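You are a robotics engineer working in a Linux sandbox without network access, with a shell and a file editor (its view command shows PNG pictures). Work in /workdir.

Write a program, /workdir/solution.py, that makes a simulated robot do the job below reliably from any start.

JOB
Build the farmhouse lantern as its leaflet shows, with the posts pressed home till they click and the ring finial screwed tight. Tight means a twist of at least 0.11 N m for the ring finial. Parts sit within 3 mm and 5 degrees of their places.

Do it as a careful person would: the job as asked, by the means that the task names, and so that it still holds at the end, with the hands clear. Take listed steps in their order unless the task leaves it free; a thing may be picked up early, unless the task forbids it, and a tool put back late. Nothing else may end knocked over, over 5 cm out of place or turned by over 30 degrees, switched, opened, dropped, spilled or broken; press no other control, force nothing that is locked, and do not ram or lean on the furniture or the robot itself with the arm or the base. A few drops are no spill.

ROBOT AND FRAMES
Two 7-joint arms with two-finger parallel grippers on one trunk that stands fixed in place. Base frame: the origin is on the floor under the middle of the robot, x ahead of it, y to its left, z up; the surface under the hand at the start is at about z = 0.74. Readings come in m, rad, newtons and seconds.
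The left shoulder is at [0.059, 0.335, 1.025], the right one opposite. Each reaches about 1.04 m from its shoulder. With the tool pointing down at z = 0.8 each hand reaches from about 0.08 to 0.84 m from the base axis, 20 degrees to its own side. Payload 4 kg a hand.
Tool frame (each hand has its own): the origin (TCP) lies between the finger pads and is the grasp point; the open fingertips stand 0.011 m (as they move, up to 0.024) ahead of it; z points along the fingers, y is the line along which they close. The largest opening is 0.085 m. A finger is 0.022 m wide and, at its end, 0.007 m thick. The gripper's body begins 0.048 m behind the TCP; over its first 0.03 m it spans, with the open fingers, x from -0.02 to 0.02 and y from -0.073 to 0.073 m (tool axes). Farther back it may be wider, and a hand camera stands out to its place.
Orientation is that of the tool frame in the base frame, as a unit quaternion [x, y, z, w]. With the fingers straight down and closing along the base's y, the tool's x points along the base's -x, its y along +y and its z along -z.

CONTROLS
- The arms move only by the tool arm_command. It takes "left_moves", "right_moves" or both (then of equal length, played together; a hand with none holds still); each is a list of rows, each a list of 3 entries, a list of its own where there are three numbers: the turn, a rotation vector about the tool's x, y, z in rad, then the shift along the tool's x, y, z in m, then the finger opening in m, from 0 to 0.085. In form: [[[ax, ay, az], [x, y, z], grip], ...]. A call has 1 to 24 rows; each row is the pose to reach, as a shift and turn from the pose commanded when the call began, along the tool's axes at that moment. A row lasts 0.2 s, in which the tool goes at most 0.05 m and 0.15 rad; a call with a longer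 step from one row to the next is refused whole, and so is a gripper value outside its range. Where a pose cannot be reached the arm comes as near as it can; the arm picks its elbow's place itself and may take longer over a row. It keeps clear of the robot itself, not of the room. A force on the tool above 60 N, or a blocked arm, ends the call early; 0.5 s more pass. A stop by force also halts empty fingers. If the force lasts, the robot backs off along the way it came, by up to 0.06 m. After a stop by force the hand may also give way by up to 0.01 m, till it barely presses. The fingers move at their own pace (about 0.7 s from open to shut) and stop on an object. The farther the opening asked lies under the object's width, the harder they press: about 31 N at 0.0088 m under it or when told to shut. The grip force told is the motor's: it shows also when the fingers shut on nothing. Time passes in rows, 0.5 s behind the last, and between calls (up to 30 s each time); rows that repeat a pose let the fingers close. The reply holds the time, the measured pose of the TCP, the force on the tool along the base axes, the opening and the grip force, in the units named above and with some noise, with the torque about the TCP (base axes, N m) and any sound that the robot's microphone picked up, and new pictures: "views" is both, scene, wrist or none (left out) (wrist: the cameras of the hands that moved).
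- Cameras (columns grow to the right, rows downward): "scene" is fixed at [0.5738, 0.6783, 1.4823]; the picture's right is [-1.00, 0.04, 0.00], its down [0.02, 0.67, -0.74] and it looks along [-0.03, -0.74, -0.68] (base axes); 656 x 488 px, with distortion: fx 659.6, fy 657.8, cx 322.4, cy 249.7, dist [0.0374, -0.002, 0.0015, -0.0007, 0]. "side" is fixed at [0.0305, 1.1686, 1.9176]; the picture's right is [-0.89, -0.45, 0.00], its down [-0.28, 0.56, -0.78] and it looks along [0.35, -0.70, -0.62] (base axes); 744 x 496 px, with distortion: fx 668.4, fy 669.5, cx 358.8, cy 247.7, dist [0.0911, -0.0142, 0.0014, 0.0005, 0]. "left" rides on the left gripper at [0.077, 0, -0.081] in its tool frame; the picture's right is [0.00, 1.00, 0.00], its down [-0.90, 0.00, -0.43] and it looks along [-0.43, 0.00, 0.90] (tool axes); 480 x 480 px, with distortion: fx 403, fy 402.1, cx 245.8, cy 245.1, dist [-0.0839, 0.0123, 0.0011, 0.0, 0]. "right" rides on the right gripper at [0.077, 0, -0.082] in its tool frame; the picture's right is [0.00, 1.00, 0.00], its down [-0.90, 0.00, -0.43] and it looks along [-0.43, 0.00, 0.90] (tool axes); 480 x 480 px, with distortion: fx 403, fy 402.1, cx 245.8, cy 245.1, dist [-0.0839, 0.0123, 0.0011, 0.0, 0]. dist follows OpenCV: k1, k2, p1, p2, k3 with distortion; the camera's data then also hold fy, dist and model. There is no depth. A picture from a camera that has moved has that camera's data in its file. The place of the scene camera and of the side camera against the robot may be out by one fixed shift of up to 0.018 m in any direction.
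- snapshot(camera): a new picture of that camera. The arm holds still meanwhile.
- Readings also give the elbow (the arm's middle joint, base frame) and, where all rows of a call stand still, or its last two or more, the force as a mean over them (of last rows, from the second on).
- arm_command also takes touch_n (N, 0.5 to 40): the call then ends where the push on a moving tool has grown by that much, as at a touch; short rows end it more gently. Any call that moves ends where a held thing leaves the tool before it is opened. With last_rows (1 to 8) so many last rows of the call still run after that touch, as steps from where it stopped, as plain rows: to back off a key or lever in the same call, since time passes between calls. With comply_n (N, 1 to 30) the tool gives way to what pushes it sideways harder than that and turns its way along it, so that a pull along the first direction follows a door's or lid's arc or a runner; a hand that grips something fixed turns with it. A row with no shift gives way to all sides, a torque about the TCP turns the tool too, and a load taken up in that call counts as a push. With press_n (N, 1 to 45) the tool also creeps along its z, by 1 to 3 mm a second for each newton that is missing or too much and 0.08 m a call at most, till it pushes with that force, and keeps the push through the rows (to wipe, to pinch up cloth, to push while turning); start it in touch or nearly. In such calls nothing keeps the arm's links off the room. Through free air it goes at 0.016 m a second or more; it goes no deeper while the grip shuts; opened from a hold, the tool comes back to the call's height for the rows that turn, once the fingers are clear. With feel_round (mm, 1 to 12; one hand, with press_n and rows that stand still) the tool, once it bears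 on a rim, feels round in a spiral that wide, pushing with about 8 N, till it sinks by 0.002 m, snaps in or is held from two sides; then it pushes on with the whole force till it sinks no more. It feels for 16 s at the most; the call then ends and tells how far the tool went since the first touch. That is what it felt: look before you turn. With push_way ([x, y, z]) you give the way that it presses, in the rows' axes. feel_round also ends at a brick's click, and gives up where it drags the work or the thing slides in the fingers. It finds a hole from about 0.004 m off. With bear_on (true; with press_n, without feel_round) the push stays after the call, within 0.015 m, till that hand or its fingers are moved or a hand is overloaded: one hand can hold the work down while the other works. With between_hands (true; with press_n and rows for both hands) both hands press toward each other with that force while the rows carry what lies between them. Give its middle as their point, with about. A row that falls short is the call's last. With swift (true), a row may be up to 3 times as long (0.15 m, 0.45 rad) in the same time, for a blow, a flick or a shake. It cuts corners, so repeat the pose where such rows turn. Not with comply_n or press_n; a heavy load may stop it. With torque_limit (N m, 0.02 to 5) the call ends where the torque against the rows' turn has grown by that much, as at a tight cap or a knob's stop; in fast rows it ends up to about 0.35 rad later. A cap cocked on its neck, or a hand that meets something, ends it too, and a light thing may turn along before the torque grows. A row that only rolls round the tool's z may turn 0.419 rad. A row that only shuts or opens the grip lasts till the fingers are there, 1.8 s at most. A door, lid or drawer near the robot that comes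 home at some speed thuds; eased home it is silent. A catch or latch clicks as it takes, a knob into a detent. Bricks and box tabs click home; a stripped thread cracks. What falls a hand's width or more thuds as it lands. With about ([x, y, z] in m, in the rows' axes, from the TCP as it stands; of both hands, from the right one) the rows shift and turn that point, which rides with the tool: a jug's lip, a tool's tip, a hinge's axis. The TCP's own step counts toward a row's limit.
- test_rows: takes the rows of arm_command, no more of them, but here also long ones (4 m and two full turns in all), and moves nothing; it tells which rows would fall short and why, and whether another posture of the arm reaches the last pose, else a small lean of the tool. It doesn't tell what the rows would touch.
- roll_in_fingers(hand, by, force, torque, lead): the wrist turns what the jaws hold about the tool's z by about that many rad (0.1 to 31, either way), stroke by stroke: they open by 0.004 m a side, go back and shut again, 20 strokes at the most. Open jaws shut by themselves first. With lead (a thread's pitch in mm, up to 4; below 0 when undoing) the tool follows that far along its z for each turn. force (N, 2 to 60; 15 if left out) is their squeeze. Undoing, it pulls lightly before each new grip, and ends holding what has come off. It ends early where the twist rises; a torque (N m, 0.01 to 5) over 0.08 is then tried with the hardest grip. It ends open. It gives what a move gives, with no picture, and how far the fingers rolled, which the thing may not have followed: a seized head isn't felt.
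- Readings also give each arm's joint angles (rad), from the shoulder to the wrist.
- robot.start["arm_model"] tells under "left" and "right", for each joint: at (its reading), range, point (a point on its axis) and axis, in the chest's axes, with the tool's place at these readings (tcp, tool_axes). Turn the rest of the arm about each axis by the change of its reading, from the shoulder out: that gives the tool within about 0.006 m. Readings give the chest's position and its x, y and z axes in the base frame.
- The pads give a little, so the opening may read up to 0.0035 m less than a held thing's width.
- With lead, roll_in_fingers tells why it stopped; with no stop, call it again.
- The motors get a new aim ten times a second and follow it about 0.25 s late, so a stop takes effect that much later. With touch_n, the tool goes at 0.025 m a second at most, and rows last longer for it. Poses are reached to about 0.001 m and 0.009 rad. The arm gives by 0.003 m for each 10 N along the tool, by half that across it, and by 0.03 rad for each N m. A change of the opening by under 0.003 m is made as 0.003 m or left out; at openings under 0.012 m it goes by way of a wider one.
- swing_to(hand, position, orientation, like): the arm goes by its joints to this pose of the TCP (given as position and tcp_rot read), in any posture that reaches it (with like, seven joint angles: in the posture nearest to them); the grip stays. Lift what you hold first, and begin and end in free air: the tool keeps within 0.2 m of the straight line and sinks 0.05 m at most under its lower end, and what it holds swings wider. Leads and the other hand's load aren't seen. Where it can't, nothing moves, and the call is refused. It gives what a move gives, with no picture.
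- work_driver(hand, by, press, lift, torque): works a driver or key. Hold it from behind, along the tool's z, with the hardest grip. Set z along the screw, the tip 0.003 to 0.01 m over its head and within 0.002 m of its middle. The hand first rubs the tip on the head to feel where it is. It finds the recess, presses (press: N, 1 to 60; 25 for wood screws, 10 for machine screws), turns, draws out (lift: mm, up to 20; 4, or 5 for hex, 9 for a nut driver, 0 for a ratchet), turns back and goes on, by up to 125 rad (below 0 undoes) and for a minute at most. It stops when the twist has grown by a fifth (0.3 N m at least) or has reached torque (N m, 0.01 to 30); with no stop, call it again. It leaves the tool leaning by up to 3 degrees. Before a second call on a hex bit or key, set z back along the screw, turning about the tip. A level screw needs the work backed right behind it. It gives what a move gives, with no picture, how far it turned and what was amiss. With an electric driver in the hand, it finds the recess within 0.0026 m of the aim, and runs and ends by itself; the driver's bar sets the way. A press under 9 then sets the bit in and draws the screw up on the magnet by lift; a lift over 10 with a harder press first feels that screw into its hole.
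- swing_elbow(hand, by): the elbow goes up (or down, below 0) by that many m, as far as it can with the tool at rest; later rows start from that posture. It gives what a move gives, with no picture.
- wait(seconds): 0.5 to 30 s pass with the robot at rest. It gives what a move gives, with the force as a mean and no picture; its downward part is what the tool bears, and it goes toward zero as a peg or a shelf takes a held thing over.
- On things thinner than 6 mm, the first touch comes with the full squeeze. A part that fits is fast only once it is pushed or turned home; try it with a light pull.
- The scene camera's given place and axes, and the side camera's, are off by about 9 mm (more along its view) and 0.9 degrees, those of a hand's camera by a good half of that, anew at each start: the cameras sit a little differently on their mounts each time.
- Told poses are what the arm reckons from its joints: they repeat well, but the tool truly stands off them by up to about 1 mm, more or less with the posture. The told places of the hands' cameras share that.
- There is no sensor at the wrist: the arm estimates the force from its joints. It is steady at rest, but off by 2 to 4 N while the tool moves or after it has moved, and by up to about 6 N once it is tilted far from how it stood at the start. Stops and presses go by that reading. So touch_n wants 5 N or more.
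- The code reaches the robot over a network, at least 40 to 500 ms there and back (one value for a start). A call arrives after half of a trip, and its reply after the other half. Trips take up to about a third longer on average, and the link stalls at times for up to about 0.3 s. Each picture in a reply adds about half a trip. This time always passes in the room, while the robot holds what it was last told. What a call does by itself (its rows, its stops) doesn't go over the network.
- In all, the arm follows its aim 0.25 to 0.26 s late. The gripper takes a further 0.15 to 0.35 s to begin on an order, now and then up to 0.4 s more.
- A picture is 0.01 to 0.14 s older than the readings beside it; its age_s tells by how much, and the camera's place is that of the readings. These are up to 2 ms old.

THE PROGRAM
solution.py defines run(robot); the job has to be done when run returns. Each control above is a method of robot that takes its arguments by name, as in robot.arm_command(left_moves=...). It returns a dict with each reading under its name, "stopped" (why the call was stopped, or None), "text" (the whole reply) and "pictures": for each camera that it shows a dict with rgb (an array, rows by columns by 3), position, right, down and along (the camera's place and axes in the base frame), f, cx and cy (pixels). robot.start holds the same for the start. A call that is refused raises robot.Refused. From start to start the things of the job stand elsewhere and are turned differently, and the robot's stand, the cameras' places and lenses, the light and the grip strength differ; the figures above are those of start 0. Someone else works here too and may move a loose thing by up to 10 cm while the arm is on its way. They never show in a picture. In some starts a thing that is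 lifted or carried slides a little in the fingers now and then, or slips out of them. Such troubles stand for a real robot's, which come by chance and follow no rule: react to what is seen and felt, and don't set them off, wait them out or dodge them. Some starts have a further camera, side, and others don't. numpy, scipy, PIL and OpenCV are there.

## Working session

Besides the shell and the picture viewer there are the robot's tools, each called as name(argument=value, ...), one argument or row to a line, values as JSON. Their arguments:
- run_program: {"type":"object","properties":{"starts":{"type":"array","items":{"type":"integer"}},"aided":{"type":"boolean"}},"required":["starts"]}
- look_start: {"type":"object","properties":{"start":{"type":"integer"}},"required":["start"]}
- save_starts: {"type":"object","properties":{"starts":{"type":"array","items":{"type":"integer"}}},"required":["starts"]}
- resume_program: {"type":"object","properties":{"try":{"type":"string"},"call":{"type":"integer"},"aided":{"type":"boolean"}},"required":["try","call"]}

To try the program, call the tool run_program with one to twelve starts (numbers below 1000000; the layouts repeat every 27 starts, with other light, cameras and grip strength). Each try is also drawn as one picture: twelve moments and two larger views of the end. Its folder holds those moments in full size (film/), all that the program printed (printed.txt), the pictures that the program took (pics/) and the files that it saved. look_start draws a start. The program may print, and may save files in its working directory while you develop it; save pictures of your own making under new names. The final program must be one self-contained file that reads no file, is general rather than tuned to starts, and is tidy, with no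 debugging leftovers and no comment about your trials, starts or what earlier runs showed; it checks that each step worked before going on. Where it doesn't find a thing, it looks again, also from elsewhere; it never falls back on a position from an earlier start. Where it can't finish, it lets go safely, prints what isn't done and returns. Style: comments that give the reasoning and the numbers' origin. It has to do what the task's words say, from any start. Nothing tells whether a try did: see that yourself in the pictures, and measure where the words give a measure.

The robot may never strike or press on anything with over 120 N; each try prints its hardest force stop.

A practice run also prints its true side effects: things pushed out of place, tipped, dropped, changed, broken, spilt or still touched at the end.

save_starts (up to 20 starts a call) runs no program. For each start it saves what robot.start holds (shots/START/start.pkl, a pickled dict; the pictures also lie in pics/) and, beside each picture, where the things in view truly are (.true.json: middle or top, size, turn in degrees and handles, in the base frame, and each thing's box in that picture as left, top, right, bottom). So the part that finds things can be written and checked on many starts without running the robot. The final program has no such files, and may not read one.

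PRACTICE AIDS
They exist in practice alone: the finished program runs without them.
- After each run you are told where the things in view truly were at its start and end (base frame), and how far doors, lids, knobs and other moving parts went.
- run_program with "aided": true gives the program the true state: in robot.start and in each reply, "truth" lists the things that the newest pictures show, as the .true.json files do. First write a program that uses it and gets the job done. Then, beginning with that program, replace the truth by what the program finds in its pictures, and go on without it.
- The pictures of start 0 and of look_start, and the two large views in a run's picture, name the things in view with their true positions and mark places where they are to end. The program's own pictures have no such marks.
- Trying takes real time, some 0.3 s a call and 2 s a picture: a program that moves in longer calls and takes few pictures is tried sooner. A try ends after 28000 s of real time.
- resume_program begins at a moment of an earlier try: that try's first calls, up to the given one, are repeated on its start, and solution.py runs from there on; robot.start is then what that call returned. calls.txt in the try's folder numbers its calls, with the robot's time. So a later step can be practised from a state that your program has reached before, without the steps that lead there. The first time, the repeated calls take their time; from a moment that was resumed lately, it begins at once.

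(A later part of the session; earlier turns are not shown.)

```bash
cd /workdir; cat src/i_work.py
```

```text
# ------------------------------------------------------------------------------------------
# Getting about, looking round, taking and leaving parts
# ------------------------------------------------------------------------------------------

TOUCH = 6   # N; the force estimate wanders by up to 4 N in a move


class Worker:
    """Both hands and what they know of the table."""

    def __init__(self, robot):
        self.line = Robot(robot)
        self.hands = self.left, self.right = self.line.hands
        self.scene = Scene(table_height=0.74)
        self.first_views = [hand.view(hand.lens) for hand in self.hands]

    # -- moving --

    def space(self, hand, others=None, opening=None):
        """The room of a hand. others stands for the other arm, if that is not to be taken as it is."""
        load = hand.load and Body(hand.load.kind.shape.solids, hand.load.local)
        bodies = self.scene.obstacles(hand.load) + (hand.other.bodies(20 * MM) if others is None else others)
        return Space(hand, Room(bodies), hand.opening if opening is None else opening, load)

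    def get_clear(self, hand):
        """Draw a hand out of a tight place: straight up with a load, else as best it goes."""
        space = self.space(hand, hand.other.bodies())
        if space.gap(hand.T, hand.joints) > CLEAR - 5 * MM:
            return
        back = -hand.T[:3, 2]
        pivot = apply(hand.load.T, hand.load.kind.feet.mean(0)) if hand.load else None
        ways = [space.way_out(hand.T, hand.joints, direction, pivot, worst=-np.inf)
                for direction in ([Z] if hand.load else [back, Z, unit(back + Z)])]
        way = max(filter(None, ways), key=lambda way: way.gap, default=None)
        hand.play(way.tools[1:] if way else [raised(hand.T, k * 10 * MM) for k in range(1, 9)])

    def travel(self, hand, tool, joints, make_room=True):
        """Bring a hand to a pose in the clear, parking the other one if that is in the way."""
        for attempt in range(4):
            self.get_clear(hand)
            route = self.space(hand).route(hand.joints, joints)
            if make_room and (route is None or attempt == 2):
                self.park(hand.other)
                route = self.space(hand).route(hand.joints, joints)
            if route is None:
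                break
            if len(route) == 1 and np.abs(joints - hand.joints).max() < 0.25:
                hand.glide(tool)
            else:
                all(hand.swing_to(T, via) for T, via in zip([*hand.forward(route)[1][:-1], tool], route))
            if np.less(apart(hand.T, tool), (8 * MM, 3 * DEG)).all():
                return
        raise NoWay(f"the {hand.name} hand has no clear way")

    def park(self, hand):
        if not hand.is_parked:
            self.travel(hand, hand.forward(hand.parked)[1][0], hand.parked, make_room=False)

    def reach_in(self, tools, costs, opening, favourite):
        """Lower the empty fingers of the hand that can do it best to one of these poses. Returns that hand."""
        choices = [(cost + (hand is not favourite), tool, joints, hand) for hand in self.hands
                   for cost, tool, joints in self.reachable(hand, tools, costs)]
        for _, tool, joints, hand in sorted(choices, key=lambda choice: choice[0]):
            way = self.space(hand, [], opening).way_out(tool, joints, Z, worst=0.5 * MM)
            if way:
                self.get_clear(hand)
                hand.grip(opening)
                if self.space(hand, opening=opening).way_out(tool, joints, Z, worst=way.gap - 0.1 * MM) is None:
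                    self.park(hand.other)
                self.travel(hand, way.tools[-1], way.joints)
                if hand.glide(tool, step=4 * MM, touch_n=TOUCH):
                    raise Mishap("the fingers met something on their way down")
                return hand
        raise Mishap("no hand reaches there")

    @staticmethod
    def reachable(hand, tools, costs):
        """Those of the poses that a hand reaches, with their joint angles and whole cost, cheapest first."""
        joints, strains = hand.postures(np.array(tools)[:, None])
        costs = strains + costs + 0.15 * np.abs(joints[:, 0] - hand.joints).max(1)
        return [(costs[k], tools[k], joints[k, 0]) for k in np.argsort(costs) if np.isfinite(costs[k])]

    # -- looking round --

    def see(self, target, distance=0.45, yaw=0, lean=25, hand=None):
        """A view of a point from about this side, by default with the free hand on its side; [] if there is none."""
        hand = hand or (self.left if target[1] > self.scene.board[1, 3] + 0.05 else self.right)
        hand = hand.other if hand.load else hand
        changes = np.array([(d, y, n) for d in (0, 1, 2) for y in (-2, -1, 0, 1, 2) for n in (-1, 0, 1, 2)])
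        tools = [hand.aimed(target, distance + 0.05 * d, (yaw + 20 * y) * DEG, (lean + 10 * n) * DEG) for d, y, n in changes]
        space = self.space(hand, others=[], opening=WIDE_OPEN)
        clear = (choice for choice in self.reachable(hand, tools, (changes ** 2).sum(1)) if space.gap(*choice[1:]) >= CLEAR)
        for _, tool, joints in islice(clear, 0, 12, 4):
            if self.post(hand, tool, joints):
                return [hand.look()]
        return []

    def post(self, hand, tool, joints, make_room=True):
        """Bring a free hand to a place from which it is to look. False if it can't get there."""
        self.get_clear(hand)
        hand.grip(WIDE_OPEN)
        try:
            self.travel(hand, tool, joints, make_room)
        except NoWay:
            return False
        return True

    def sweeps(self, near=None):
        """Views of the table, a few at a time, each lot from other sides than the last. The cameras
        take in 0.5 m from a height of 0.45 m."""
        if near is not None:
            yield self.see(np.array([*near[:2], self.scene.board[2, 3]]), 0.4)
        for x, yaw, lean in ((0, 0, 25), (-0.12, 40, 35), (0.08, -40, 45)):
            yield sum((self.see(apply(self.scene.board, (x, y, 0)), 0.45, yaw, lean) for y in (-0.32, -0.05, 0.25)), [])

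    def survey(self):
        """Find the base, calibrate the cameras on it, and find the other parts."""
        scene = self.scene
        views = list(self.first_views)
        scene.parts, scene.base = [], None
        for wide in self.sweeps():
            if found := scene.seek(BASE, wide, scene.LIKELY):
                break
        else:
            raise Mishap("the base is not to be seen")
        scene.base = Part(BASE, found[0])
        scene.parts.append(scene.base)
        for hand in self.hands[::-1]:
            for yaw, lean in ((-70, 55), (20, 10)):
                views += self.see(scene.base.T[:3, 3], 0.33, hand.side * yaw, lean, hand)
        if scene.calibrate(wide + views) < 0.5:
            raise Mishap("the views of the base disagree")
        scene.find_board(wide + views)
        scene.take_stock(wide)
        self.search()
        scene.stands = [Body(STANDS[p.kind], p.T) for p in scene.loose() if p.kind in STANDS and tilt_of(p.T) < 5 * DEG]

    def search(self, near=None):
        """Look for the missing parts, from more and more sides. Meanwhile the hands keep high."""
        scene, views, sweeps = self.scene, [], self.sweeps(near)
        while scene.missing() and (lot := next(sweeps, None)) is not None:
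            views += lot
            for part in scene.loose():
                if any(scene.gone(part, view) for view in lot):
                    scene.parts.remove(part)
            scene.take_stock(views, fallen=True)
        scene.take_stock(views, [scene.POSSIBLE], fallen=True)
        scene.wary = False

    def find_lantern(self):
        """Look at the lantern from two sides and follow it, if it has been moved. Returns the views."""
        scene = self.scene
        target = scene.base.T[:3, 3] + 0.05 * Z
        views = self.see(target, 0.4, -50, 50) + self.see(target, 0.4, 50, 50)
        if not (scene.follow_lantern(views) or scene.follow_lantern(views + self.see(target, 0.55, 0, 15))):
            raise Mishap("the lantern is not to be seen")
        return views

    def strike(self, part):
        """Strike a part from the scene, to be looked for again."""
        self.scene.last_seen = part.middle
        self.scene.parts.remove(part)
        if part.host in self.hands:
            part.host.load = None

    def lose(self, part, why):
        """Give up a try at a part. Unless it is held, where it lies is now in doubt."""
        if part.host not in self.hands:
            self.strike(part)
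        raise Mishap(why)

    def check_on(self, part, view):
        """Bring a loose part's pose up to date, and make sure that the others in view lie as they did."""
        scene = self.scene
        T, edges = scene.refine_askew(part.kind, part.T, [view], [part], spread=2.5 * MM)
        if edges < 0.3 or edges < 0.55 and verdict(scene.scans([view], part.kind, part), part.kind.shape, T)[0] < 0.5:
            self.lose(part, f"the {part.kind.name} is no longer where it was")
        part.local = T
        for other in scene.loose():
            if other is not part and scene.gone(other, view):
                self.lose(other, f"the {other.kind.name} is no longer where it was")

    # -- taking --

    def approach(self, plan):
        self.get_clear(plan.hand)
        plan.hand.grip(plan.take.opening)
        self.travel(plan.hand, plan.take.back.tools[-1], plan.take.back.joints, make_room=plan.part.host not in self.hands)

    def close_on(self, plan, look):
        """Close in on a part and shut the fingers, looking again on the way, since someone may move it."""
        hand, part, grasp = plan.hand, plan.part, plan.grasp

        def square():
            return part.kind.nearest(part.T, plan.take.T) @ grasp.T

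        def miss(why):
            hand.shunned.append(hand.joints)
            hand.grip(plan.take.opening)
            self.lose(part, f"the fingers {why} the {part.kind.name}")

        for back in (42 * MM, 0, 0):
            look()
            tool = hand.eased(backed(square(), back), part.T[:3, 3], part.kind.cant)
            if apart(hand.T, tool)[0] > 1 * MM and hand.glide(tool, step=5 * MM, touch_n=TOUCH + 2):
                break
        # Round a flat part the fingertips come within 1 mm of the board, and may touch it.
        if back or apart(hand.T, tool)[0] > 2.2 * MM:
            miss("met something on the way to")
        hand.grip(0.0)
        if not grasp.width - 3.5 * MM < hand.opening < grasp.width + 3 * MM:
            miss("didn't shut on")
        # The pads have centred and squared the part; along them it stays where it was.
        off = to_six(inv(hand.T) @ square())
        part.host, part.local, part.width = hand, from_six(off * [0, 1, 0, 1, 0, 1]) @ inv(grasp.T), hand.opening
        hand.load = part

    def take(self, plan):
        part = plan.part

        def look():
            self.check_on(part, plan.hand.look())
            if apart(part.kind.nearest(part.T, plan.take.T), plan.take.T)[1] > 9 * DEG:
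                raise Mishap(f"the {part.kind.name} lies otherwise than it seemed from afar")

        self.close_on(plan, look)
        self.get_clear(plan.hand)

    def hand_over(self, first, second, seat):
        """Lift a part with one hand and pass it to the other."""
        giver, part = first.hand, first.part

        def look():
            part.local = self.gauge_held(part, seat, [giver.look(), giver.other.look()]).grip

        self.approach(first)
        self.take(first)
        self.park(second.hand)
        self.travel(giver, first.leave.up.tools[-1], first.leave.up.joints)
        self.approach(second)
        self.close_on(second, look)
        giver.load = None
        giver.grip(first.leave.opening)
        giver.glide(backed(giver.T, 70 * MM), step=8 * MM)
        self.park(giver)

    def aside_plan(self, part):
        """A plan to put a part on a bare spot of the board, upright if a hand can manage that."""
        scene, kind = self.scene, part.kind
        for side in sorted((-0.22, 0.0, 0.22), key=lambda side: abs(side - part.T[1, 3] + scene.board[1, 3])):
            spots = [spot for view in self.see(apply(scene.board, (-0.03, side, 0))) for spot in scene.bare_spots(view)]
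            for poses in kind.on_board:
                goals = [scene.resting(kind, shift(spot) @ T @ shift(-kind.shape.middle)) for spot in spots for T in poses]
                plan = held_plan(scene, part.host, goals, 10 * MM) if part.host else best_plan(scene, self.hands, [part], kind.lifts, goals, 10 * MM)
                if plan:
                    return plan
        raise NoWay(f"the {kind.name} can't be put on a bare spot")

    def move_aside(self, part):
        """Put a part, held or not, on a bare spot of the board."""
        plan = self.aside_plan(part)
        hand = plan.hand
        if not part.host:
            self.approach(plan)
            self.take(plan)
        self.travel(hand, plan.leave.up.tools[-1], plan.leave.up.joints)
        down = plan.leave.T @ inv(part.local)
        if not hand.glide(raised(down, 4 * MM), step=2.5 * MM, touch_n=TOUCH):
            hand.glide(raised(down, -2 * MM), step=1 * MM, touch_n=TOUCH)
        self.let_go(hand, plan.leave.opening)
        part.local = plan.leave.T
        self.check_on(part, hand.look())

    # -- setting in --

    def viewpoint(self, plan, seat, ways):
        """Where the free hand sees best how the part meets its seat, out of the way of these moves."""
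        hand, observer, kind = plan.hand, plan.hand.other, seat.kind
        passing = [body for way in ways for T in way.tools[::6] + way.tools[-1:]
                   for body in hand.limbs(way.joints, T, plan.leave.opening, 20 * MM)]
        passing += [Body(kind.shape.solids, T @ inv(plan.grasp.T)) for T in plan.leave.up.tools[::5]]
        passing += [Body(ROLLING_HAND, plan.leave.up.tools[0], 20 * MM)] * (plan.part.host is self.scene.base)
        space = self.space(observer, passing, WIDE_OPEN)
        over = raised(plan.leave.T, kind.entry - kind.early + 3 * MM)
        target, held = apply(over, kind.feet.mean(0)), over @ plan.grasp.T
        screens = hand.limbs(plan.leave.up.joints, held, plan.grasp.width)
        own = View(hand.lens, [held, hand.mount], [Body(finger_solids(int(plan.grasp.width / MM)), held)])
        gauge = Gauge(self.scene, seat, plan.part, (held, inv(plan.grasp.T)))
        tools = [observer.aimed(target, distance, yaw * DEG, lean * DEG)
                 for distance in (0.2, 0.27, 0.35) for yaw in range(-120, 121, 20) for lean in (55, 75, 95)]
        best, least = None, np.inf
        for cost, tool, joints in self.reachable(observer, [observer.T] + tools, np.r_[-0.5, np.zeros(len(tools))]):
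            if cost < min(least - 2, 6) and space.gap(tool, joints) >= CLEAR:
                side = View(observer.lens, [tool, observer.mount], screens + [Body(finger_solids(85), tool)])
                cost += gauge.doubt([own, side]) / (0.03 * MM) + gauge.doubt([side]) / (0.6 * MM)
                if cost < least:
                    best, least = (tool, joints), cost
        return best

    def watch(self, plan, seat, ways):
        """Post the free hand beside the seat, or park it if it can't stand anywhere there."""
        observer = plan.hand.other
        for _ in range(3):
            viewpoint = self.viewpoint(plan, seat, ways)
            if viewpoint and (apart(viewpoint[0], observer.T)[0] < 2 * MM or self.post(observer, *viewpoint, make_room=False)):
                return
            if viewpoint:
                observer.shunned.append(viewpoint[1])
        self.park(observer)

    def gauge_held(self, part, seat, views):
        """Measure how a held part sits in the fingers. True fits agree by 0.55 to 1, false ones by
        less. Most parts stay as they were taken, so a fit that has slid must be clearly better;
        only the finial rolls readily, which takes its foot a long way."""
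        corners, far = part.kind.shape.corners, (20 if part.kind is FINIAL else 2.5) * MM

        def gauge(grip, reach):
            return Gauge(self.scene, seat, part, (views[0].chain[0], grip)).measure(views, reach)

        def merit(fitted):
            slide = norm(apply(fitted.grip, corners) - apply(part.local, corners)).max()
            return fitted.agreement - 0.4 * (1 - fitted.agreement) * ramp(slide, far / 2, far)

        best = max(gauge(part.local, 2.5), gauge(part.local, 7), key=merit)
        if best.agreement < 0.9:
            slid = max((gauge(grip, 4) for grip in slid_grips(views, part, part.local, 5)), key=merit)
            if merit(slid) > merit(best) + 0.02:
                best = gauge(slid.grip, 3)
        if best.agreement < 0.35:
            raise Mishap(f"the {part.kind.name} isn't in the fingers as it was")
        return best

    def align(self, part, seat):
        """Measure a held part against its seat."""
        views, before = [part.host.look(), part.host.other.look()], self.scene.base.T
        gauge = self.gauge_held(part, seat, views)
        if gauge.lantern < 0.75 and self.scene.follow_lantern(views):
            gauge = self.gauge_held(part, seat, views)
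        if gauge.lantern < 0.55 or apart(before, self.scene.base.T)[0] > 15 * MM:
            raise Mishap("the lantern is no longer where it was")
        gauge.adopt()

    def holding(self, part, seat, height):
        """The tool pose that holds a part so high over its seat."""
        goal = raised(seat.home(part.T), height)
        return part.host.eased(goal @ inv(part.local), apply(goal, part.kind.feet.mean(0)), 20 * DEG)

    def height(self, part, seat):
        return seat.error(part.T)[2, 3]

    def lower(self, part, seat, end):
        """Move a held part along its seat's axis. True if it touched something."""
        start = self.height(part, seat)
        heights = np.linspace(start, end, int(abs(start - end) / (5 * MM)) + 2)[1:]
        return part.host.glide(*[self.holding(part, seat, height) for height in heights], touch_n=TOUCH)

    def seated(self, part, seat):
        """Whether a held part is nearer to its seat than to the rim. After a touch the hand gives way by up to 2 mm."""
        kind = part.kind
        return self.height(part, seat) < kind.early + min(0.55 * (kind.entry - kind.early), 4.2 * MM)

    def sink(self, part, seat, aside):
        """Lower a part from just over the rim till it touches: slowly past the rim and onto the seat.
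        Arm and pads give by 1 mm for each newton, so the way goes on for 6 mm and more beyond either.
        It is one call, since a touch counts from the call's start."""
        kind = part.kind
        past = kind.entry - 6 * MM
        heights = np.r_[np.linspace(kind.entry + 0.5 * MM, past, 6), np.arange(past, 3 * MM, -20 * MM)[1:], np.arange(min(3 * MM, past), -9 * MM, -1.5 * MM)]
        heights = np.unique(heights.clip(kind.early or None, np.inf))[::-1]
        part.host.play([shift(aside * (height >= past)) @ self.holding(part, seat, height) for height in heights], touch_n=TOUCH)

    def insert(self, part, seat):
        """Each entry meets the rim with its own chance error, so a second one mostly goes in where the
        first didn't; they spiral outward, since the measure itself may be 1.5 mm off. The part may
        slide in the fingers at a touch, so only a new measure tells whether it is in."""
        hand, over, clicks = part.host, part.kind.entry + 4 * MM, self.line.clicks
        hand.glide(self.holding(part, seat, self.height(part, seat)), step=5 * MM)
        self.lower(part, seat, over)
        for attempt in range(10):
            self.align(part, seat)
            if self.seated(part, seat) or self.line.clicks > clicks:
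                return
            if self.height(part, seat) < over - 3 * MM:
                self.lower(part, seat, over)
            aside = 0.55 * MM * np.sqrt(attempt) * level(2.4 * attempt + yaw_of(seat.T))
            hand.glide(shift(aside) @ self.holding(part, seat, over - 2 * MM), step=2 * MM)
            self.sink(part, seat, aside)
        if not seat.holds(part.T):
            raise Mishap(f"the {part.kind.name} doesn't go in")

    def let_go(self, hand, opening):
        """Open, and draw back along the fingers."""
        hand.load.pass_to(None)
        hand.load = None
        hand.grip(opening)
        self.get_clear(hand)

    def gauge_free(self, part, seat, views, bar=0.4):
        """Measure a part that stands at or near its seat. False if it isn't there."""
        def measure():
            gauges = [Gauge(self.scene, seat, part, near=part.T).measure(views, 2.5)]
            for T in seat.guesses(part.T):
                gauges.append(Gauge(self.scene, seat, part, near=T).measure(views, 6))
                # False fits agree by 0.5 at most; the more guesses have failed, the less is asked.
                if max(gauge.agreement for gauge in gauges) > 0.67 - 0.01 * len(gauges):
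                    break
            return max(gauges, key=lambda gauge: gauge.agreement)

        best = measure()
        if best.lantern < 0.75 and self.scene.follow_lantern(views):
            best = measure()
        if best.agreement > bar:
            best.adopt()
        return best.agreement > bar

    def count_in(self, part, seat):
        """From now on a part that sits right goes with the base."""
        error = seat.error(part.T)
        offset = np.clip(error[:3, 3], -part.kind.play, part.kind.play) * [1, 1, 0]
        part.local = inv(self.scene.base.T) @ seat.home(part.T) @ upright(offset, yaw_of(error))
        part.host, part.anchor = self.scene.base, seat.anchor
```

```bash
cd /workdir; cat src/f_scene.py src/h_align.py
```

```text
# ------------------------------------------------------------------------------------------
# What is known of the table
# ------------------------------------------------------------------------------------------

class Part:
    """One part. Its pose is kept relative to its host: the hand that holds it, the base that it
    is fitted to, or nothing while it lies loose."""

    def __init__(self, kind, T):
        self.kind, self.host, self.local = kind, None, T
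        self.width = 0.0      # between the pads, when it was taken
        self.anchor = None    # the part that carries it, once it is fitted

    @property
    def T(self):
        return self.local if self.host is None else self.host.T @ self.local

    @property
    def middle(self):
        return apply(self.T, self.kind.shape.middle)

    def pass_to(self, host):
        self.local = self.T if host is None else inv(host.T) @ self.T
        self.host = host

    def body(self):
        return Body(self.kind.shape.solids, self.T)


def board_shape():
    """Origin: the middle of the top face. Its rear edge merges with the leaflet's foot."""
    s = Shape()
    s.solid(box(165, 420, -9, 0))
    s.edge((-165, -420, 0), (-165, 420, 0), Z, -X)
    for side in (1, -1):
        s.edge((-165, side * 420, 0), (165, side * 420, 0), Z, side * Y)
    return s


BOARD = board_shape()
# Round the board: the table, the leaflet on its stand behind it, and the wall to its right.
TABLE = [Solid(box(520, 900, -60, -9))]
LEAFLET = [Solid(box(100, 215, -9, -3, 268), box(15, 215, 250, 260, 353))]
WALL = [Solid(box(1000, 50, -100, 1500, 0, -660))]
# On the board: a pin, and two rails, on which loose parts may lie askew.
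FIXTURES = [Solid(circle(3, 0, -130, -118, 8), circle(3, 8.5, -130, -118, 8))] + [Solid(box(35, 4, 0, 8, 75, y)) for y in (-281, -389)]
TRUNK = [Solid(box(200, 450, 0, 900))]
UNSEEN = [Solid(box(330, 700, 0, 160))]   # as high as a post in its rack
# The racks hold posts and panels by their lowest 16 mm, and the disc lies on a block.
STANDS = {POST: [Solid(box(18, 18, -16, 0))], PANEL: [Solid(box(12, 55, 0, 15))], DISC: [Solid(box(14, 14, -8, 0))]}
LIFTED = {POST: 4 * MM, DISC: 8 * MM}
KIT = [(FRAME, 1), (ROOF, 1), (WREATH, 1), (CANDLE, 1), (PANEL, 4), (POST, 4), (HOLDER, 1), (DISC, 1), (FINIAL, 1)]


def shaken(view, turn_sigma=0.08 * DEG, shift_sigma=0.6 * MM):
    """A view's chain with the error of the arm's told pose as an unknown."""
    return [view.chain[0], Unknown(np.eye(4), turn_sigma, shift_sigma)] + view.chain[1:]


class Scene:
    # Silhouette and edges score up to 1 each. Together, parts in place score 1.3 to 2, or less when
    # half hidden; a part of another kind scores up to 1.3, and chance fits stay under 0.95.
    SURE, LIKELY, POSSIBLE = 1.45, 1.15, 0.95
    CELL = 0.05

    def __init__(self, table_height):
        self.board = shift(0.6, 0, table_height + 9 * MM)
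        self.base = None
        self.parts, self.stands = [], []
        self.wary, self.last_seen = True, None

    def loose(self, kind=None):
        return [p for p in self.parts if p.host is None and p is not self.base and kind in (None, p.kind)]

    def fitted(self, *kinds):
        return [p for p in self.parts if p.host is self.base and (p.kind in kinds or not kinds)]

    def missing(self):
        return [kind for kind, count in KIT if sum(p.kind is kind for p in self.parts) < count]

    def others(self, *but):
        return [p.body() for p in self.parts if p not in but]

    def obstacles(self, *but):
        """All that a hand has to keep off. While a part is missing it may be anywhere on the table."""
        return ([Body(p.kind.shape.solids, p.T, 2 * MM if p.host is None else 0) for p in self.parts if p not in but]
                + [Body(TABLE + BOARD.solids, self.board), Body(LEAFLET, self.board, 8 * MM), Body(WALL, self.board, 20 * MM),
                   Body(FIXTURES, self.board, 1.5 * MM), Body(TRUNK, np.eye(4))] + self.stands + [Body(UNSEEN, self.board)] * self.wary)

    def scans(self, views, kind, *but):
        known = self.others(*but) + ([Body(LEAFLET, self.board)] if self.base else [])
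        return [Scan(view, kind.colour, known) for view in views]

    def resting(self, kind, T):
        """The pose, moved up or down to lie on the board or the table."""
        corners = apply(T, kind.shape.corners)
        on_board = (np.abs(apply(inv(self.board), corners)[:, :2]) < BOARD.corners.max(0)[:2]).all(1) | (self.base is None)
        lift = (self.board[2, 3] - np.where(on_board, 0, 9 * MM) - corners[:, 2]).max()
        return raised(T, lift + (LIFTED.get(kind, 0) if tilt_of(T) < 0.3 else 0))

    def guesses(self, kind, scans, rests, centre, radius):
        """Where the silhouettes of a kind fit the views best, over all places and turns."""
        shape, found = kind.shape, []
        steps = np.arange(-radius, radius + 1e-6, self.CELL)
        cells = [centre + [x, y, 0] for x in steps for y in steps if 0.25 < centre[0] + x < self.board[0, 3] + 0.35]
        for rest in rests:
            lying = rest @ shift(-shape.middle)
            period = 2 * np.pi if tilt_of(rest) > 0.3 else 2 * np.pi / kind.turns if kind.turns else 1e-3
            # Turn in steps that move the outermost point by 5 mm.
            count = int(np.ceil(period * norm(apply(lying, shape.corners)[:, :2]).max() / (5 * MM)))
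            for cell in cells:
                first = self.resting(kind, upright(cell) @ lying)
                for scan in scans:
                    if scan.promising(shape, first, 0.6 * self.CELL):
                        turned = [turn_about(cell, Z * period * k / count) @ first for k in range(count)]
                        found += sorted((scan.slide(shape, T, 0.6 * self.CELL) for T in turned), key=lambda f: -f[0])[:2]
        distinct = []
        for score, T in sorted(found, key=lambda f: -f[0]):
            if score > 0.25 and all(not self.alike(kind, T, other) for other in distinct):
                distinct.append(T)
        return distinct

    @staticmethod
    def alike(kind, A, B, distance=8 * MM, angle=20 * DEG):
        return norm(apply(A, kind.shape.middle) - apply(B, kind.shape.middle)) < distance and apart(kind.nearest(A, B), B)[1] < angle

    def fitting(self, kind, T, views, others, spread, lean):
        """Fit a loose part's edges, starting from a guess. Returns its pose and the agreement."""
        middle = apply(T, kind.shape.middle)
        moved = Unknown(shift(middle), [lean, lean, 10 * DEG], [spread, spread, 0.7 * MM + lean * 0.02])
        chain = [moved, shift(-middle) @ T]
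        sights = [Sight(view, kind.shape, backwards(shaken(view)) + chain, others) for view in views]
        sights = [sight for sight in sights if len(sight.samples) > 10]
        if not sights:
            return T, 0.0
        first = np.clip(max(1.2 * spread * s.view.focal[0] / norm(s.view.T[:3, 3] - middle) for s in sights), 4, 20)
        fit(sights, np.geomspace(first, 1.5, 8))
        return product(chain), agreement(sights, 1.5)

    def refine(self, kind, T, views, but=(), spread=5 * MM):
        """The best fit near a guess. Most parts lie flat, so a fit that is free to tilt has to be
        clearly better. Edges that run side by side can trap a fit, so a poor one starts anew."""
        others, middle = self.others(*but), apply(T, kind.shape.middle)
        best = self.fitting(kind, T, views, others, spread, spread * 1.2 * DEG / MM)
        down = min((rest[2, :3] for rest in kind.rests), key=lambda up: angle_between(T[:3, :3] @ up, Z))
        flat = self.resting(kind, turn_about(middle, rotvec(swing(T[:3, :3] @ down, Z))) @ T)
        if apart(flat, T)[1] < 12 * DEG and abs(apply(flat, kind.shape.middle) - middle)[2] < 8 * MM:
            bonus, radius = 0.06, norm((apply(flat, kind.shape.corners) - middle)[:, :2]).max()
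            steps = [shift(4 * MM * np.array(way)) for way in ((0, 0, 0), X, -X, Y, -Y)]
            steps += [turn_about(middle, Z * by * MM / radius) for by in (5, -5, 10)]
            for step in steps:
                again = self.fitting(kind, step @ flat, views, others, min(spread, 3 * MM), 0.2 * DEG)
                if again[1] + bonus > best[1]:
                    best, bonus = again, -0.06
                if best[1] > 0.85:
                    break
        return best

    def refine_askew(self, kind, T, views, but=(), spread=5 * MM):
        """As refine, but a part that fits poorly may also lie across the board's edge or lean on
        something. With so many starts, false fits agree by up to 0.75."""
        best, others = self.refine(kind, T, views, but, spread), self.others(*but)

        def best_of(start, turns):
            starts = [self.resting(kind, turn_about(apply(start, kind.shape.middle), by * DEG) @ start) for by in turns]
            return max((self.fitting(kind, S, views, others, 4 * MM, 8 * DEG) for S in starts), key=lambda found: found[1])

        if best[1] > 0.8:
            return best
        leaning, _ = best_of(best[0], [by * level(way * DEG) for by in (15, 30) for way in range(0, 360, 45)])
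        leaning = best_of(leaning, [by * Z for by in (0, 10, -10, 20, -20)])
        return leaning if leaning[1] > max(best[1] + 0.12, 0.78) else best

    def gone(self, part, view):
        """Whether a view shows plainly that a part is not where it was."""
        score, share = verdict(self.scans([view], part.kind, part), part.kind.shape, part.T)
        return share > 0.6 and score < 0.2 and self.fitting(part.kind, part.T, [view], self.others(part), 2 * MM, 2 * DEG)[1] < 0.35

    def seek(self, kind, views, bar, count=1, fallen=False):
        """The poses of up to so many parts of a kind that the views show and nothing accounts for."""
        rests = kind.rests if fallen or kind is FINIAL else kind.rests[:1]
        scans, judged = self.scans(views, kind), []
        for T in self.guesses(kind, scans, rests, self.board[:3, 3], 0.65)[:2 * count + 3]:
            T = self.resting(kind, T)
            T, edges = (self.refine_askew if fallen and verdict(scans, kind.shape, T)[0] > 0.4 else self.refine)(kind, T, views)
            score, _ = verdict(scans, kind.shape, T)
            if score > 0.45 and edges > 0.35 and score + edges > bar:
                judged.append((score + edges, T))
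        found, known = [], [p.T for p in self.parts if p.kind is kind]
        for _, T in sorted(judged, key=lambda j: -j[0]):
            if all(Room([Body(kind.shape.solids, other)]).gap(kind.shape.solids, T, MM) > -MM for other in known + found):
                found.append(T)
        return found[:count]

    def take_stock(self, views, bars=(SURE, LIKELY), fallen=False):
        """Add the parts that are missing and that the views show. Sure ones go first, and of those
        the large ones, so that their pixels are accounted for before the others are looked for."""
        for bar in bars:
            for kind, count in KIT:
                lacking = count - sum(p.kind is kind for p in self.parts)
                if lacking:
                    self.parts += [Part(kind, T) for T in self.seek(kind, views, bar, lacking, fallen)]

    def levelled(self, T):
        """A pose of the base, set flat on the board, with its x axis the one that points ahead."""
        return upright([*T[:2, 3], self.board[2, 3] + 24 * MM], wrap(yaw_of(T), np.pi / 2))

    def calibrate(self, views):
        """Fit the base and both cameras' mounts together. Each view alone would let a mount's
        error pass for a shift of the base; views from several sides tell the two apart. From afar
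        a camera's turn and shift look much the same, so then its own hand's pads join in."""
        base = Unknown(self.levelled(self.base.T), [0.05 * DEG, 0.05 * DEG, 3 * DEG], [10 * MM, 10 * MM, 3 * MM])
        mounts = {view.hand: Unknown(view.hand.mount, 0.6 * DEG, 6 * MM) for view in views}
        pads = {hand: Unknown(np.eye(4), 0.1 * DEG, 0.25 * MM) for hand in mounts}
        for view in views:
            view.chain[1] = mounts[view.hand]
        far = [Sight(view, BASE.shape, backwards(shaken(view, 0.05 * DEG, 0.5 * MM)) + [base]) for view in views]
        fit(far, np.geomspace(20, 2, 8))
        near = [Sight(View(view.picture, view.chain), PADS, [Inverse(mounts[view.hand]), pads[view.hand]]) for view in views]
        fit(far + near, np.geomspace(24, 1.5, 12))
        for view in views:
            view.hand.mount = view.chain[1] = mounts[view.hand].T
        self.base.local = base.T
        return min(agreement(far), agreement(near))

    def find_board(self, views):
        """The base stands near the middle of the board, squared to it."""
        board = Unknown(upright(self.base.T[:3, 3] - 24 * MM * Z, wrap(yaw_of(self.base.T), np.pi / 2)) @ shift(20 * MM * X),
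                        [1e-4, 1e-4, 3 * DEG], [20 * MM, 20 * MM, 1e-4])
        fit([Sight(view, BOARD, backwards(shaken(view)) + [board]) for view in views], (25, 18, 12, 8, 5, 3, 2))
        self.board = board.T

    def lantern_guesses(self, views):
        """Poses from which to fit the lantern: where it was, round about there, since its many
        upright edges can trap a fit, and where its silhouette shows."""
        here, built = self.levelled(self.base.T), [self.base] + self.fitted()
        yield here
        yield from (here @ upright(10 * MM * level(k * np.pi / 3), yaw * DEG) for yaw in (0, -7, 7) for k in range(6))
        shape = Shape()
        for part in built:
            for solid in part.kind.shape.solids:
                shape.solid(apply(inv(self.base.T) @ part.T, solid.corners) / MM)
        kind = Kind("lantern", shape, "any", 4, [-Z])
        yield from self.guesses(kind, self.scans(views, kind, *built), [turn(Z * (yaw_of(here) - np.pi / 4))], here[:3, 3], 0.1)[:12]

    def follow_lantern(self, views):
        """Fit the base anew, with all that is built on it. False if it isn't to be seen."""
        best, found = 0.65, None
        for guess in self.lantern_guesses(views):
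            base = Unknown(self.levelled(guess), [0.05 * DEG, 0.05 * DEG, 5 * DEG], [10 * MM, 10 * MM, 1 * MM])
            chains = {self.base: [base], **{part: [base, part.local] for part in self.fitted()}}
            bodies = {part: Body(part.kind.shape.solids, product(chains.get(part, [part.T]))) for part in self.parts}
            eyes = [backwards(shaken(view)) for view in views]
            sights = [Sight(view, part.kind.shape, eye + chain, [body for p, body in bodies.items() if p is not part])
                      for part, chain in chains.items() if part.kind.colour == "white" for view, eye in zip(views, eyes)]
            fit(sights, np.geomspace(12, 1.5, 8))
            if agreement(sights) > best:
                best, found = agreement(sights), base.T
            if best > 0.8:
                break
        if found is not None:
            self.base.local = found
        return found is not None

    def bare_spots(self, view, count=3):
        """Places on the board with room round them, on which a picture shows nothing, not even a shadow's edge."""
        grid = apply(self.board, [(x, y, 0) for x in np.arange(-0.12, 0.121, 0.02) for y in np.arange(-0.38, 0.381, 0.02)])
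        room = Room(self.others() + self.stands + [Body(FIXTURES, self.board), Body([Solid(box(110, 110, -24, 200))], self.base.T)])
        room = room.distances(grid + 10 * MM * Z).min(1)
        light = cv2.GaussianBlur(np.log(view.image.mean(2) + 6), (0, 0), 1.0)
        edges = cv2.morphologyEx(light, cv2.MORPH_GRADIENT, np.ones((5, 5)))
        pixels = view.project(grid[:, None] + np.vstack([circle(r, 0, count=24) for r in (3, 8, 13, 18, 23)]) * MM)
        cost = sample(edges, pixels).max(1) / 0.03 + np.maximum(0.07 - room, 0) / 0.008 + np.maximum(grid[:, 0] - 0.6, 0) / 0.06
        spots = []
        for k in np.argsort(cost):
            if room[k] > 0.03 and view.inside(pixels[k]).all() and all(norm(grid[k] - spot) > 0.05 for spot in spots):
                spots.append(grid[k])
        return spots[:count]


# ------------------------------------------------------------------------------------------
# Measuring a part against the lantern
# ------------------------------------------------------------------------------------------

class Seat:
    """Where a part belongs: at an offset from the part that carries it."""

    def __init__(self, kind, anchor, offset):
        self.kind, self.anchor, self.offset = kind, anchor, offset

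    @property
    def T(self):
        return self.anchor.T @ self.offset

    @property
    def goals(self):
        """The poses at which a hand may leave the part."""
        return [raised(self.T, self.kind.early)]

    def home(self, T):
        """Of the poses that are right for the part, the one most like this."""
        return self.kind.nearest(self.T, T)

    def guesses(self, T):
        """The poses from which to fit a part that was left like this, the likeliest first."""
        return [T]

    def error(self, T):
        return inv(self.home(T)) @ T

    def holds(self, T):
        """Whether a part at this pose sits right: within the job's 3 mm and 5 degrees, less what a fit may err."""
        error = self.error(T)
        return norm(error[:2, 3]) < max(2.5 * MM, self.kind.play + 1.5 * MM) and abs(error[2, 3]) < 2.8 * MM and norm(rotvec(error)) < 4.5 * DEG


class Thread(Seat):
    """The start of the stud's thread. It takes the finial at any turn, and leads it down from there."""

    LENGTH, LEAD = 5.9 * MM, 1 * MM
    CAUGHT = LENGTH - 0.8 * MM   # further down than a fit may err

    @property
    def goals(self):
        return [self.T @ turn(Z * yaw * DEG) for yaw in range(0, 180, 15)]

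    def home(self, T):
        local = inv(self.T) @ T
        return self.T @ upright(np.clip(local[2, 3], -self.LENGTH, 0) * Z, yaw_of(local))

    def guesses(self, T):
        """The fit finds the ring only from within 5 degrees, and a free finial may have spun on."""
        return [T @ turn(Z * yaw * DEG) for yaw in sorted(range(-88, 89, 8), key=abs)]

    def to_go(self, T):
        """How far the finial's foot is above the disc."""
        return self.LENGTH + (inv(self.T) @ T)[2, 3]


def slip(kind):
    """How far a held part may be off. The pads leave three ways to slide; a ring may also roll between them."""
    return Unknown(np.eye(4), np.array([2.5, 4, 5] if kind is FINIAL else [1, 4, 1]) * DEG, [3 * MM, 0.6 * MM, 4 * MM])


class Gauge:
    """Fits a part and the lantern together to the pictures of both hands. Each camera then
    measures the one against the other, so that errors in its own pose all but cancel, and the
    second camera supplies the depth that the first one lacks. A held part is sought near a
    grip (the tool's pose, and the part's in it); any other at its seat, turned like near."""

    def __init__(self, scene, seat, part, grip=None, near=None):
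        self.scene, self.seat, self.part = scene, seat, part
        self.base = Unknown(scene.levelled(scene.base.T), [0.1 * DEG, 0.1 * DEG, 2 * DEG], [3 * MM, 3 * MM, 1.5 * MM])
        self.chains = {scene.base: [self.base]}
        for other in sorted(scene.fitted(POST, FRAME, ROOF, DISC, seat.anchor.kind), key=lambda p: p.T[2, 3]):
            if other is not part:
                play = other.kind.play
                sigmas = [0.1 * DEG, 0.1 * DEG, play / (50 * MM)], [play, play, 0.3 * MM]
                self.chains[other] = self.chains[other.anchor] + [inv(other.anchor.T) @ other.T, Unknown(np.eye(4), *sigmas)]
        self.seat_chain = self.chains[seat.anchor] + [seat.offset]
        self.chains[part] = ([grip[0], slip(part.kind), grip[1]] if grip else
                             self.seat_chain + [inv(seat.T) @ seat.home(near), Unknown(np.eye(4), 3 * DEG, 3 * MM)])

    @property
    def grip(self):
        return product(self.chains[self.part][1:])

    def sights(self, views, only=None):
        """The sights of each part. The first view's told pose sets the frame."""
        eyes = [backwards(views[0].chain)] + [backwards(shaken(view, 0.15 * DEG, 1.2 * MM)) for view in views[1:]]
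        bodies = {part: Body(part.kind.shape.solids, product(self.chains.get(part, [part.T]))) for part in self.scene.parts}
        return {part: [Sight(view, part.kind.shape, eye + chain, [body for p, body in bodies.items() if p is not part])
                       for view, eye in zip(views, eyes)]
                for part, chain in self.chains.items() if only is None or part in only}

    def doubt(self, views):
        """How well these views would tell the part's feet from where they have to go."""
        shown = self.sights(views, [self.part, self.seat.anchor] + self.scene.fitted(POST, DISC))
        return doubt(sum(shown.values(), []), backwards(self.seat_chain) + self.chains[self.part], self.part.kind.feet)

    def measure(self, views, reach):
        """Fit, and tell how well the part and the lantern agree with the pictures. The lantern
        gets a wide search even where the part is to have only a narrow one."""
        shown = self.sights(views)
        own = shown.pop(self.part)
        rest = sum(shown.values(), [])
        if reach < 5:
            fit(rest, (7, 5, 3))
        fit(rest + own, np.geomspace(reach, 1.5, 7))
        self.agreement, self.lantern = agreement(own), agreement(rest)
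        return self

    def adopt(self):
        """Take the result over into the scene."""
        self.scene.base.local = self.base.T
        for part, chain in self.chains.items():
            T = product(chain[1:])
            if part is self.part:
                part.local = T if part.host else product(chain)
            elif part.host:
                part.local = upright([*T[:2, 3], part.local[2, 3]], yaw_of(T))


def slid_grips(views, part, grip, count):
    """The grips that fit two views best after a slide between the pads, along them and round
    their middle. Long edges look the same after a slide, so a fit alone would stay where it
    started; here all slides are tried, on the slope of the pictures across the part's edges."""
    tool = views[0].chain[0]
    down = unit(-tool[2, :3] * [1, 0, 1])
    turns = np.r_[0:12:1.5, 12:45:3, 45:95:5][:None if part.kind is FINIAL else 14] * DEG
    turns = np.r_[-turns[:0:-1], turns]
    moves = np.array([along * down + aside * np.cross(Y, down) for along in np.arange(-9, 36, 1.5) for aside in np.arange(-12, 13, 1.5)]) * MM
    scores = np.zeros((len(turns), len(moves)))
    for view in views:
        eye = inv(view.T) @ tool
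        slope = np.dstack([cv2.Sobel(np.log(view.image.mean(2) + 25), -1, *way) / 8 for way in ((1, 0), (0, 1))])
        # The steepest slope nearby, in each of 8 directions.
        maps = [grown(np.abs(slope @ level(k * np.pi / 8)[:2]).astype(np.float32), 2) for k in range(8)]
        maps = np.dstack([np.clip(maps[k] - 0.5 * maps[k - 4], 0, 0.03) for k in range(8)])
        for k, angle in enumerate(turns):
            turned = turn(Y * angle) @ grip
            sight = Sight(view, part.kind.shape, [eye @ shift(10 * MM * down) @ turned])
            if len(sight.samples):
                sight.lay_out()
                some = slice(0, None, len(sight.samples) // 100 + 1)
                pixels = view.pixels(apply(eye, apply(turned, sight.samples[some, :3]) + moves[:, None]))
                columns, rows = np.rint(pixels).astype(int).clip(0, view.size - 1).transpose(2, 0, 1)
                found = maps[rows, columns, np.rint(heading(sight.normal[some]) * 8 / np.pi).astype(int) % 8] * view.inside(pixels)
                scores[k] += found @ sight.vote[some] / (sight.vote[some].sum() + 8)
    grips = []
    for k, m in zip(*np.unravel_index(np.argsort(-scores, axis=None)[:400], scores.shape)):
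        T = shift(moves[m]) @ turn(Y * turns[k]) @ grip
        if all(norm(apply(T, part.kind.shape.corners) - apply(other, part.kind.shape.corners)).max() > 5 * MM for other in grips):
            grips.append(T)
    return grips[:count] + [grip @ turn_about(RING * MM, Y * by * DEG) for by in (-30, -20, -10, 10, 20, 30) if part.kind is FINIAL]
```

```bash
cd /workdir; dev/lg 027_start188 360 395 170; echo; dev/lg 027_start172 255 275 170; echo ...; dev/lg 027_start172 300 365 170
```

```text
[360 960s] follow_lantern True  0.2s
[360 960s] gauge_free post False agree 0.12 lantern 0.92 base [0.03 0.09 0.17 0.06] error [0. 0. 0. 0. 0. 0.] 
[363 966s] seek post 0 6.0s 
[363 966s] seek post 0 6.3s 
[369 990s] seek post 3 17.2s ; ; 
[371 1013s] approach left take lean 30 cam -0 at [0.77 0.12 0.88] | leave lean 30 cam -0 at [ 0.71 -0.12  0.89]
[371 1013s] viewpoint right lean 75 cam 40 at [ 0.6  -0.2   0.85] 0.3s
[374 1022s] refine_askew post edges 0.89 colour [0.74 1.  ] moved [ 0.03  0.02  0.41 -0.54  0.36  0.18] 
[376 1025s] refine_askew post edges 0.85 colour [0.75 1.  ] moved [-0.03  0.04 -0.39 -0.02  0.53 -0.16] 
[378 1028s] refine_askew post edges 0.93 colour [0.65 0.93] moved [ 0.04 -0.05  0.03 -0.53 -0.38 -0.17] 
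[380 1032s] take width 20.1 in hand [0.   0.16 0.   0.09 0.   0.16]
[384 1038s] gauge_held post agree 0.79 lantern 0.91 slid [ 0.34  0.34  0.26  0.49 -0.08 -0.6 ] base [ 0.04  0.08 -0.09 -0.04] 1.6s
[384 1038s] align feet [ 1.22  0.83 50.36] turn [-0.28  0.4   0.03] 
[388 1045s] gauge_held post agree 0.82 lantern 0.90 slid [-0.07 -0.11 -0.03  0.07  0.01 -0.1 ] base [-0.01 -0.16 -0.34 -0.58] 1.7s
[388 1045s] align feet [ 0.67  0.82 13.85] turn [-0.21  0.29  0.04] 
[390 1052s] arm_command left stopped in row 13 (left hand)F [0.6, 2.8, 3.6]
[390 1052s] sink feet [0.08 0.07 1.13] turn [ 0.04 -0.07  0.09]
[392 1052s] gauge_held post agree 0.80 lantern 0.91 slid [-0.19 -0.13 -0.07 -0.09  0.07 -0.03] base [-0.01 -0.3   0.    0.05] 1.6s
[392 1052s] align feet [ 0.01 -0.43  1.08] turn [ 0.26 -0.2   0.07] 

[255 478s] arm_command left  ['heard: snap'] F [-2.7, 5.4, 26.3]
[255 478s] press 26 at [568.4 -69.2 926.5] F [-2.7  5.4 26.3] M [ 0.04 -0.01 -0.13]
[256 480s] done: pressing post 4 home
[260 490s] approach left take lean 22 cam -90 at [0.72 0.31 0.88] | leave lean 22 cam -90 at [ 0.66 -0.01  0.9 ]
[260 490s] viewpoint right lean 75 cam 0 at [ 0.52 -0.02  0.98] 1.9s
[263 501s] refine_askew panel edges 0.84 colour [0.7 1. ] moved [ 0.06 -0.1   0.36  0.25  1.06  0.37] 
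[265 504s] refine_askew panel edges 0.88 colour [0.71 1.  ] moved [ -9.87   0.22   0.49   0.39 -19.68  10.18] 
[265 504s] panel 1: the panel lies otherwise than it seemed from afar
[272 526s] follow_lantern True  0.4s
[273 537s] approach left take lean 12 cam 91 at [0.72 0.31 0.89] | leave lean 22 cam -90 at [ 0.66 -0.01  0.9 ]
[273 537s] viewpoint right lean 40 cam 50 at [ 0.55 -0.09  1.09] 2.0s
[274 537s] refine_askew panel edges 0.82 colour [0.76 1.  ] moved [ 2.04  0.12  0.16 -1.14  1.4  -0.91] 
...
[301 600s] gauge_free panel True agree 0.88 lantern 0.89 base [-0.    0.12 -0.22 -0.  ] error [ 0.07  0.1   0.21  0.29  0.22 -0.27] 
[301 600s] done: panel 1
[303 604s] approach left take lean 14 cam -90 at [0.65 0.31 0.88] | leave lean 14 cam 0 at [ 0.61 -0.07  0.9 ]
[303 604s] viewpoint right lean 75 cam 60 at [ 0.54 -0.19  0.98] 1.2s
[305 614s] refine_askew panel edges 0.84 colour [0.69 1.  ] moved [-0.01  0.06 -0.05 -0.26  0.09  0.22] 
[307 616s] refine_askew panel edges 0.86 colour [0.72 1.  ] moved [ -7.76   0.19   0.35   0.07 -18.06   5.48] 
[309 619s] refine_askew panel edges 0.81 colour [0.78 0.95] moved [-2.17 -0.01  0.22  0.2  -2.74  0.23] 
[309 619s] panel 2: the panel lies otherwise than it seemed from afar
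[316 641s] follow_lantern True  0.3s
[317 653s] approach left take lean 4 cam 91 at [0.65 0.31 0.88] | leave lean 14 cam 0 at [ 0.61 -0.07  0.9 ]
[317 653s] viewpoint right lean 75 cam 60 at [ 0.54 -0.19  0.98] 0.9s
[320 662s] refine_askew panel edges 0.77 colour [0.72 1.  ] moved [ 9.94  0.15  0.09 -0.92 10.61 -4.16] 
[320 662s] panel 2: the panel lies otherwise than it seemed from afar
[327 688s] follow_lantern True  0.3s
[327 688s] gauge_free panel False agree 0.23 lantern 0.91 base [-0.04 -0.32 -0.52  0.33] error [0. 0. 0. 0. 0. 0.] 
[330 693s] seek panel 1 5.7s 
[330 693s] seek panel 2 5.4s ; 
[332 712s] approach left take lean 14 cam -90 at [0.66 0.31 0.88] | leave lean 14 cam 0 at [ 0.61 -0.07  0.9 ]
[332 712s] viewpoint right lean 75 cam 60 at [ 0.54 -0.19  0.98] 0.9s
[335 722s] refine_askew panel edges 0.91 colour [0.7 1. ] moved [ -8.52   2.53   0.25  -5.69 -19.26   8.45] 
[337 725s] refine_askew panel edges 0.59 colour [0.77 1.  ] moved [ 8.44 -2.46 -0.38  5.19 18.5  -5.06] 
[337 725s] panel 2: the panel is no longer where it was
[344 748s] follow_lantern True  0.4s
[344 748s] gauge_free panel False agree 0.26 lantern 0.92 base [-0.02 -0.08 -0.45  0.62] error [0. 0. 0. 0. 0. 0.] 
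[347 757s] seek panel 1 0.4s 
[349 765s] approach left take lean 14 cam -90 at [0.65 0.31 0.88] | leave lean 14 cam -0 at [ 0.61 -0.07  0.9 ]
[349 765s] viewpoint right lean 75 cam 60 at [ 0.54 -0.19  0.98] 0.9s
[352 774s] refine_askew panel edges 0.90 colour [0.68 1.  ] moved [ -5.76  -0.21   0.35   0.71 -12.19   5.02] 
[354 777s] refine_askew panel edges 0.90 colour [0.69 1.  ] moved [-0.88 -0.05  0.02  0.24 -1.3  -0.14] 
[356 779s] refine_askew panel edges 0.89 colour [0.74 0.96] moved [-0.65  0.06  0.17  0.15 -1.35 -0.25] 
[358 783s] take width 6.0 in hand [ 0.    0.57  0.   -0.33  0.    0.33]
[362 792s] gauge_held panel agree 0.90 lantern 0.89 slid [-0.05 -7.14 -0.43 -2.17 -0.25  3.14] base [-0.04 -0.97  0.39 -0.04] 3.7s
[362 792s] align feet [-16.53   0.04 199.59] turn [-6.43 -0.23  0.08] 
```

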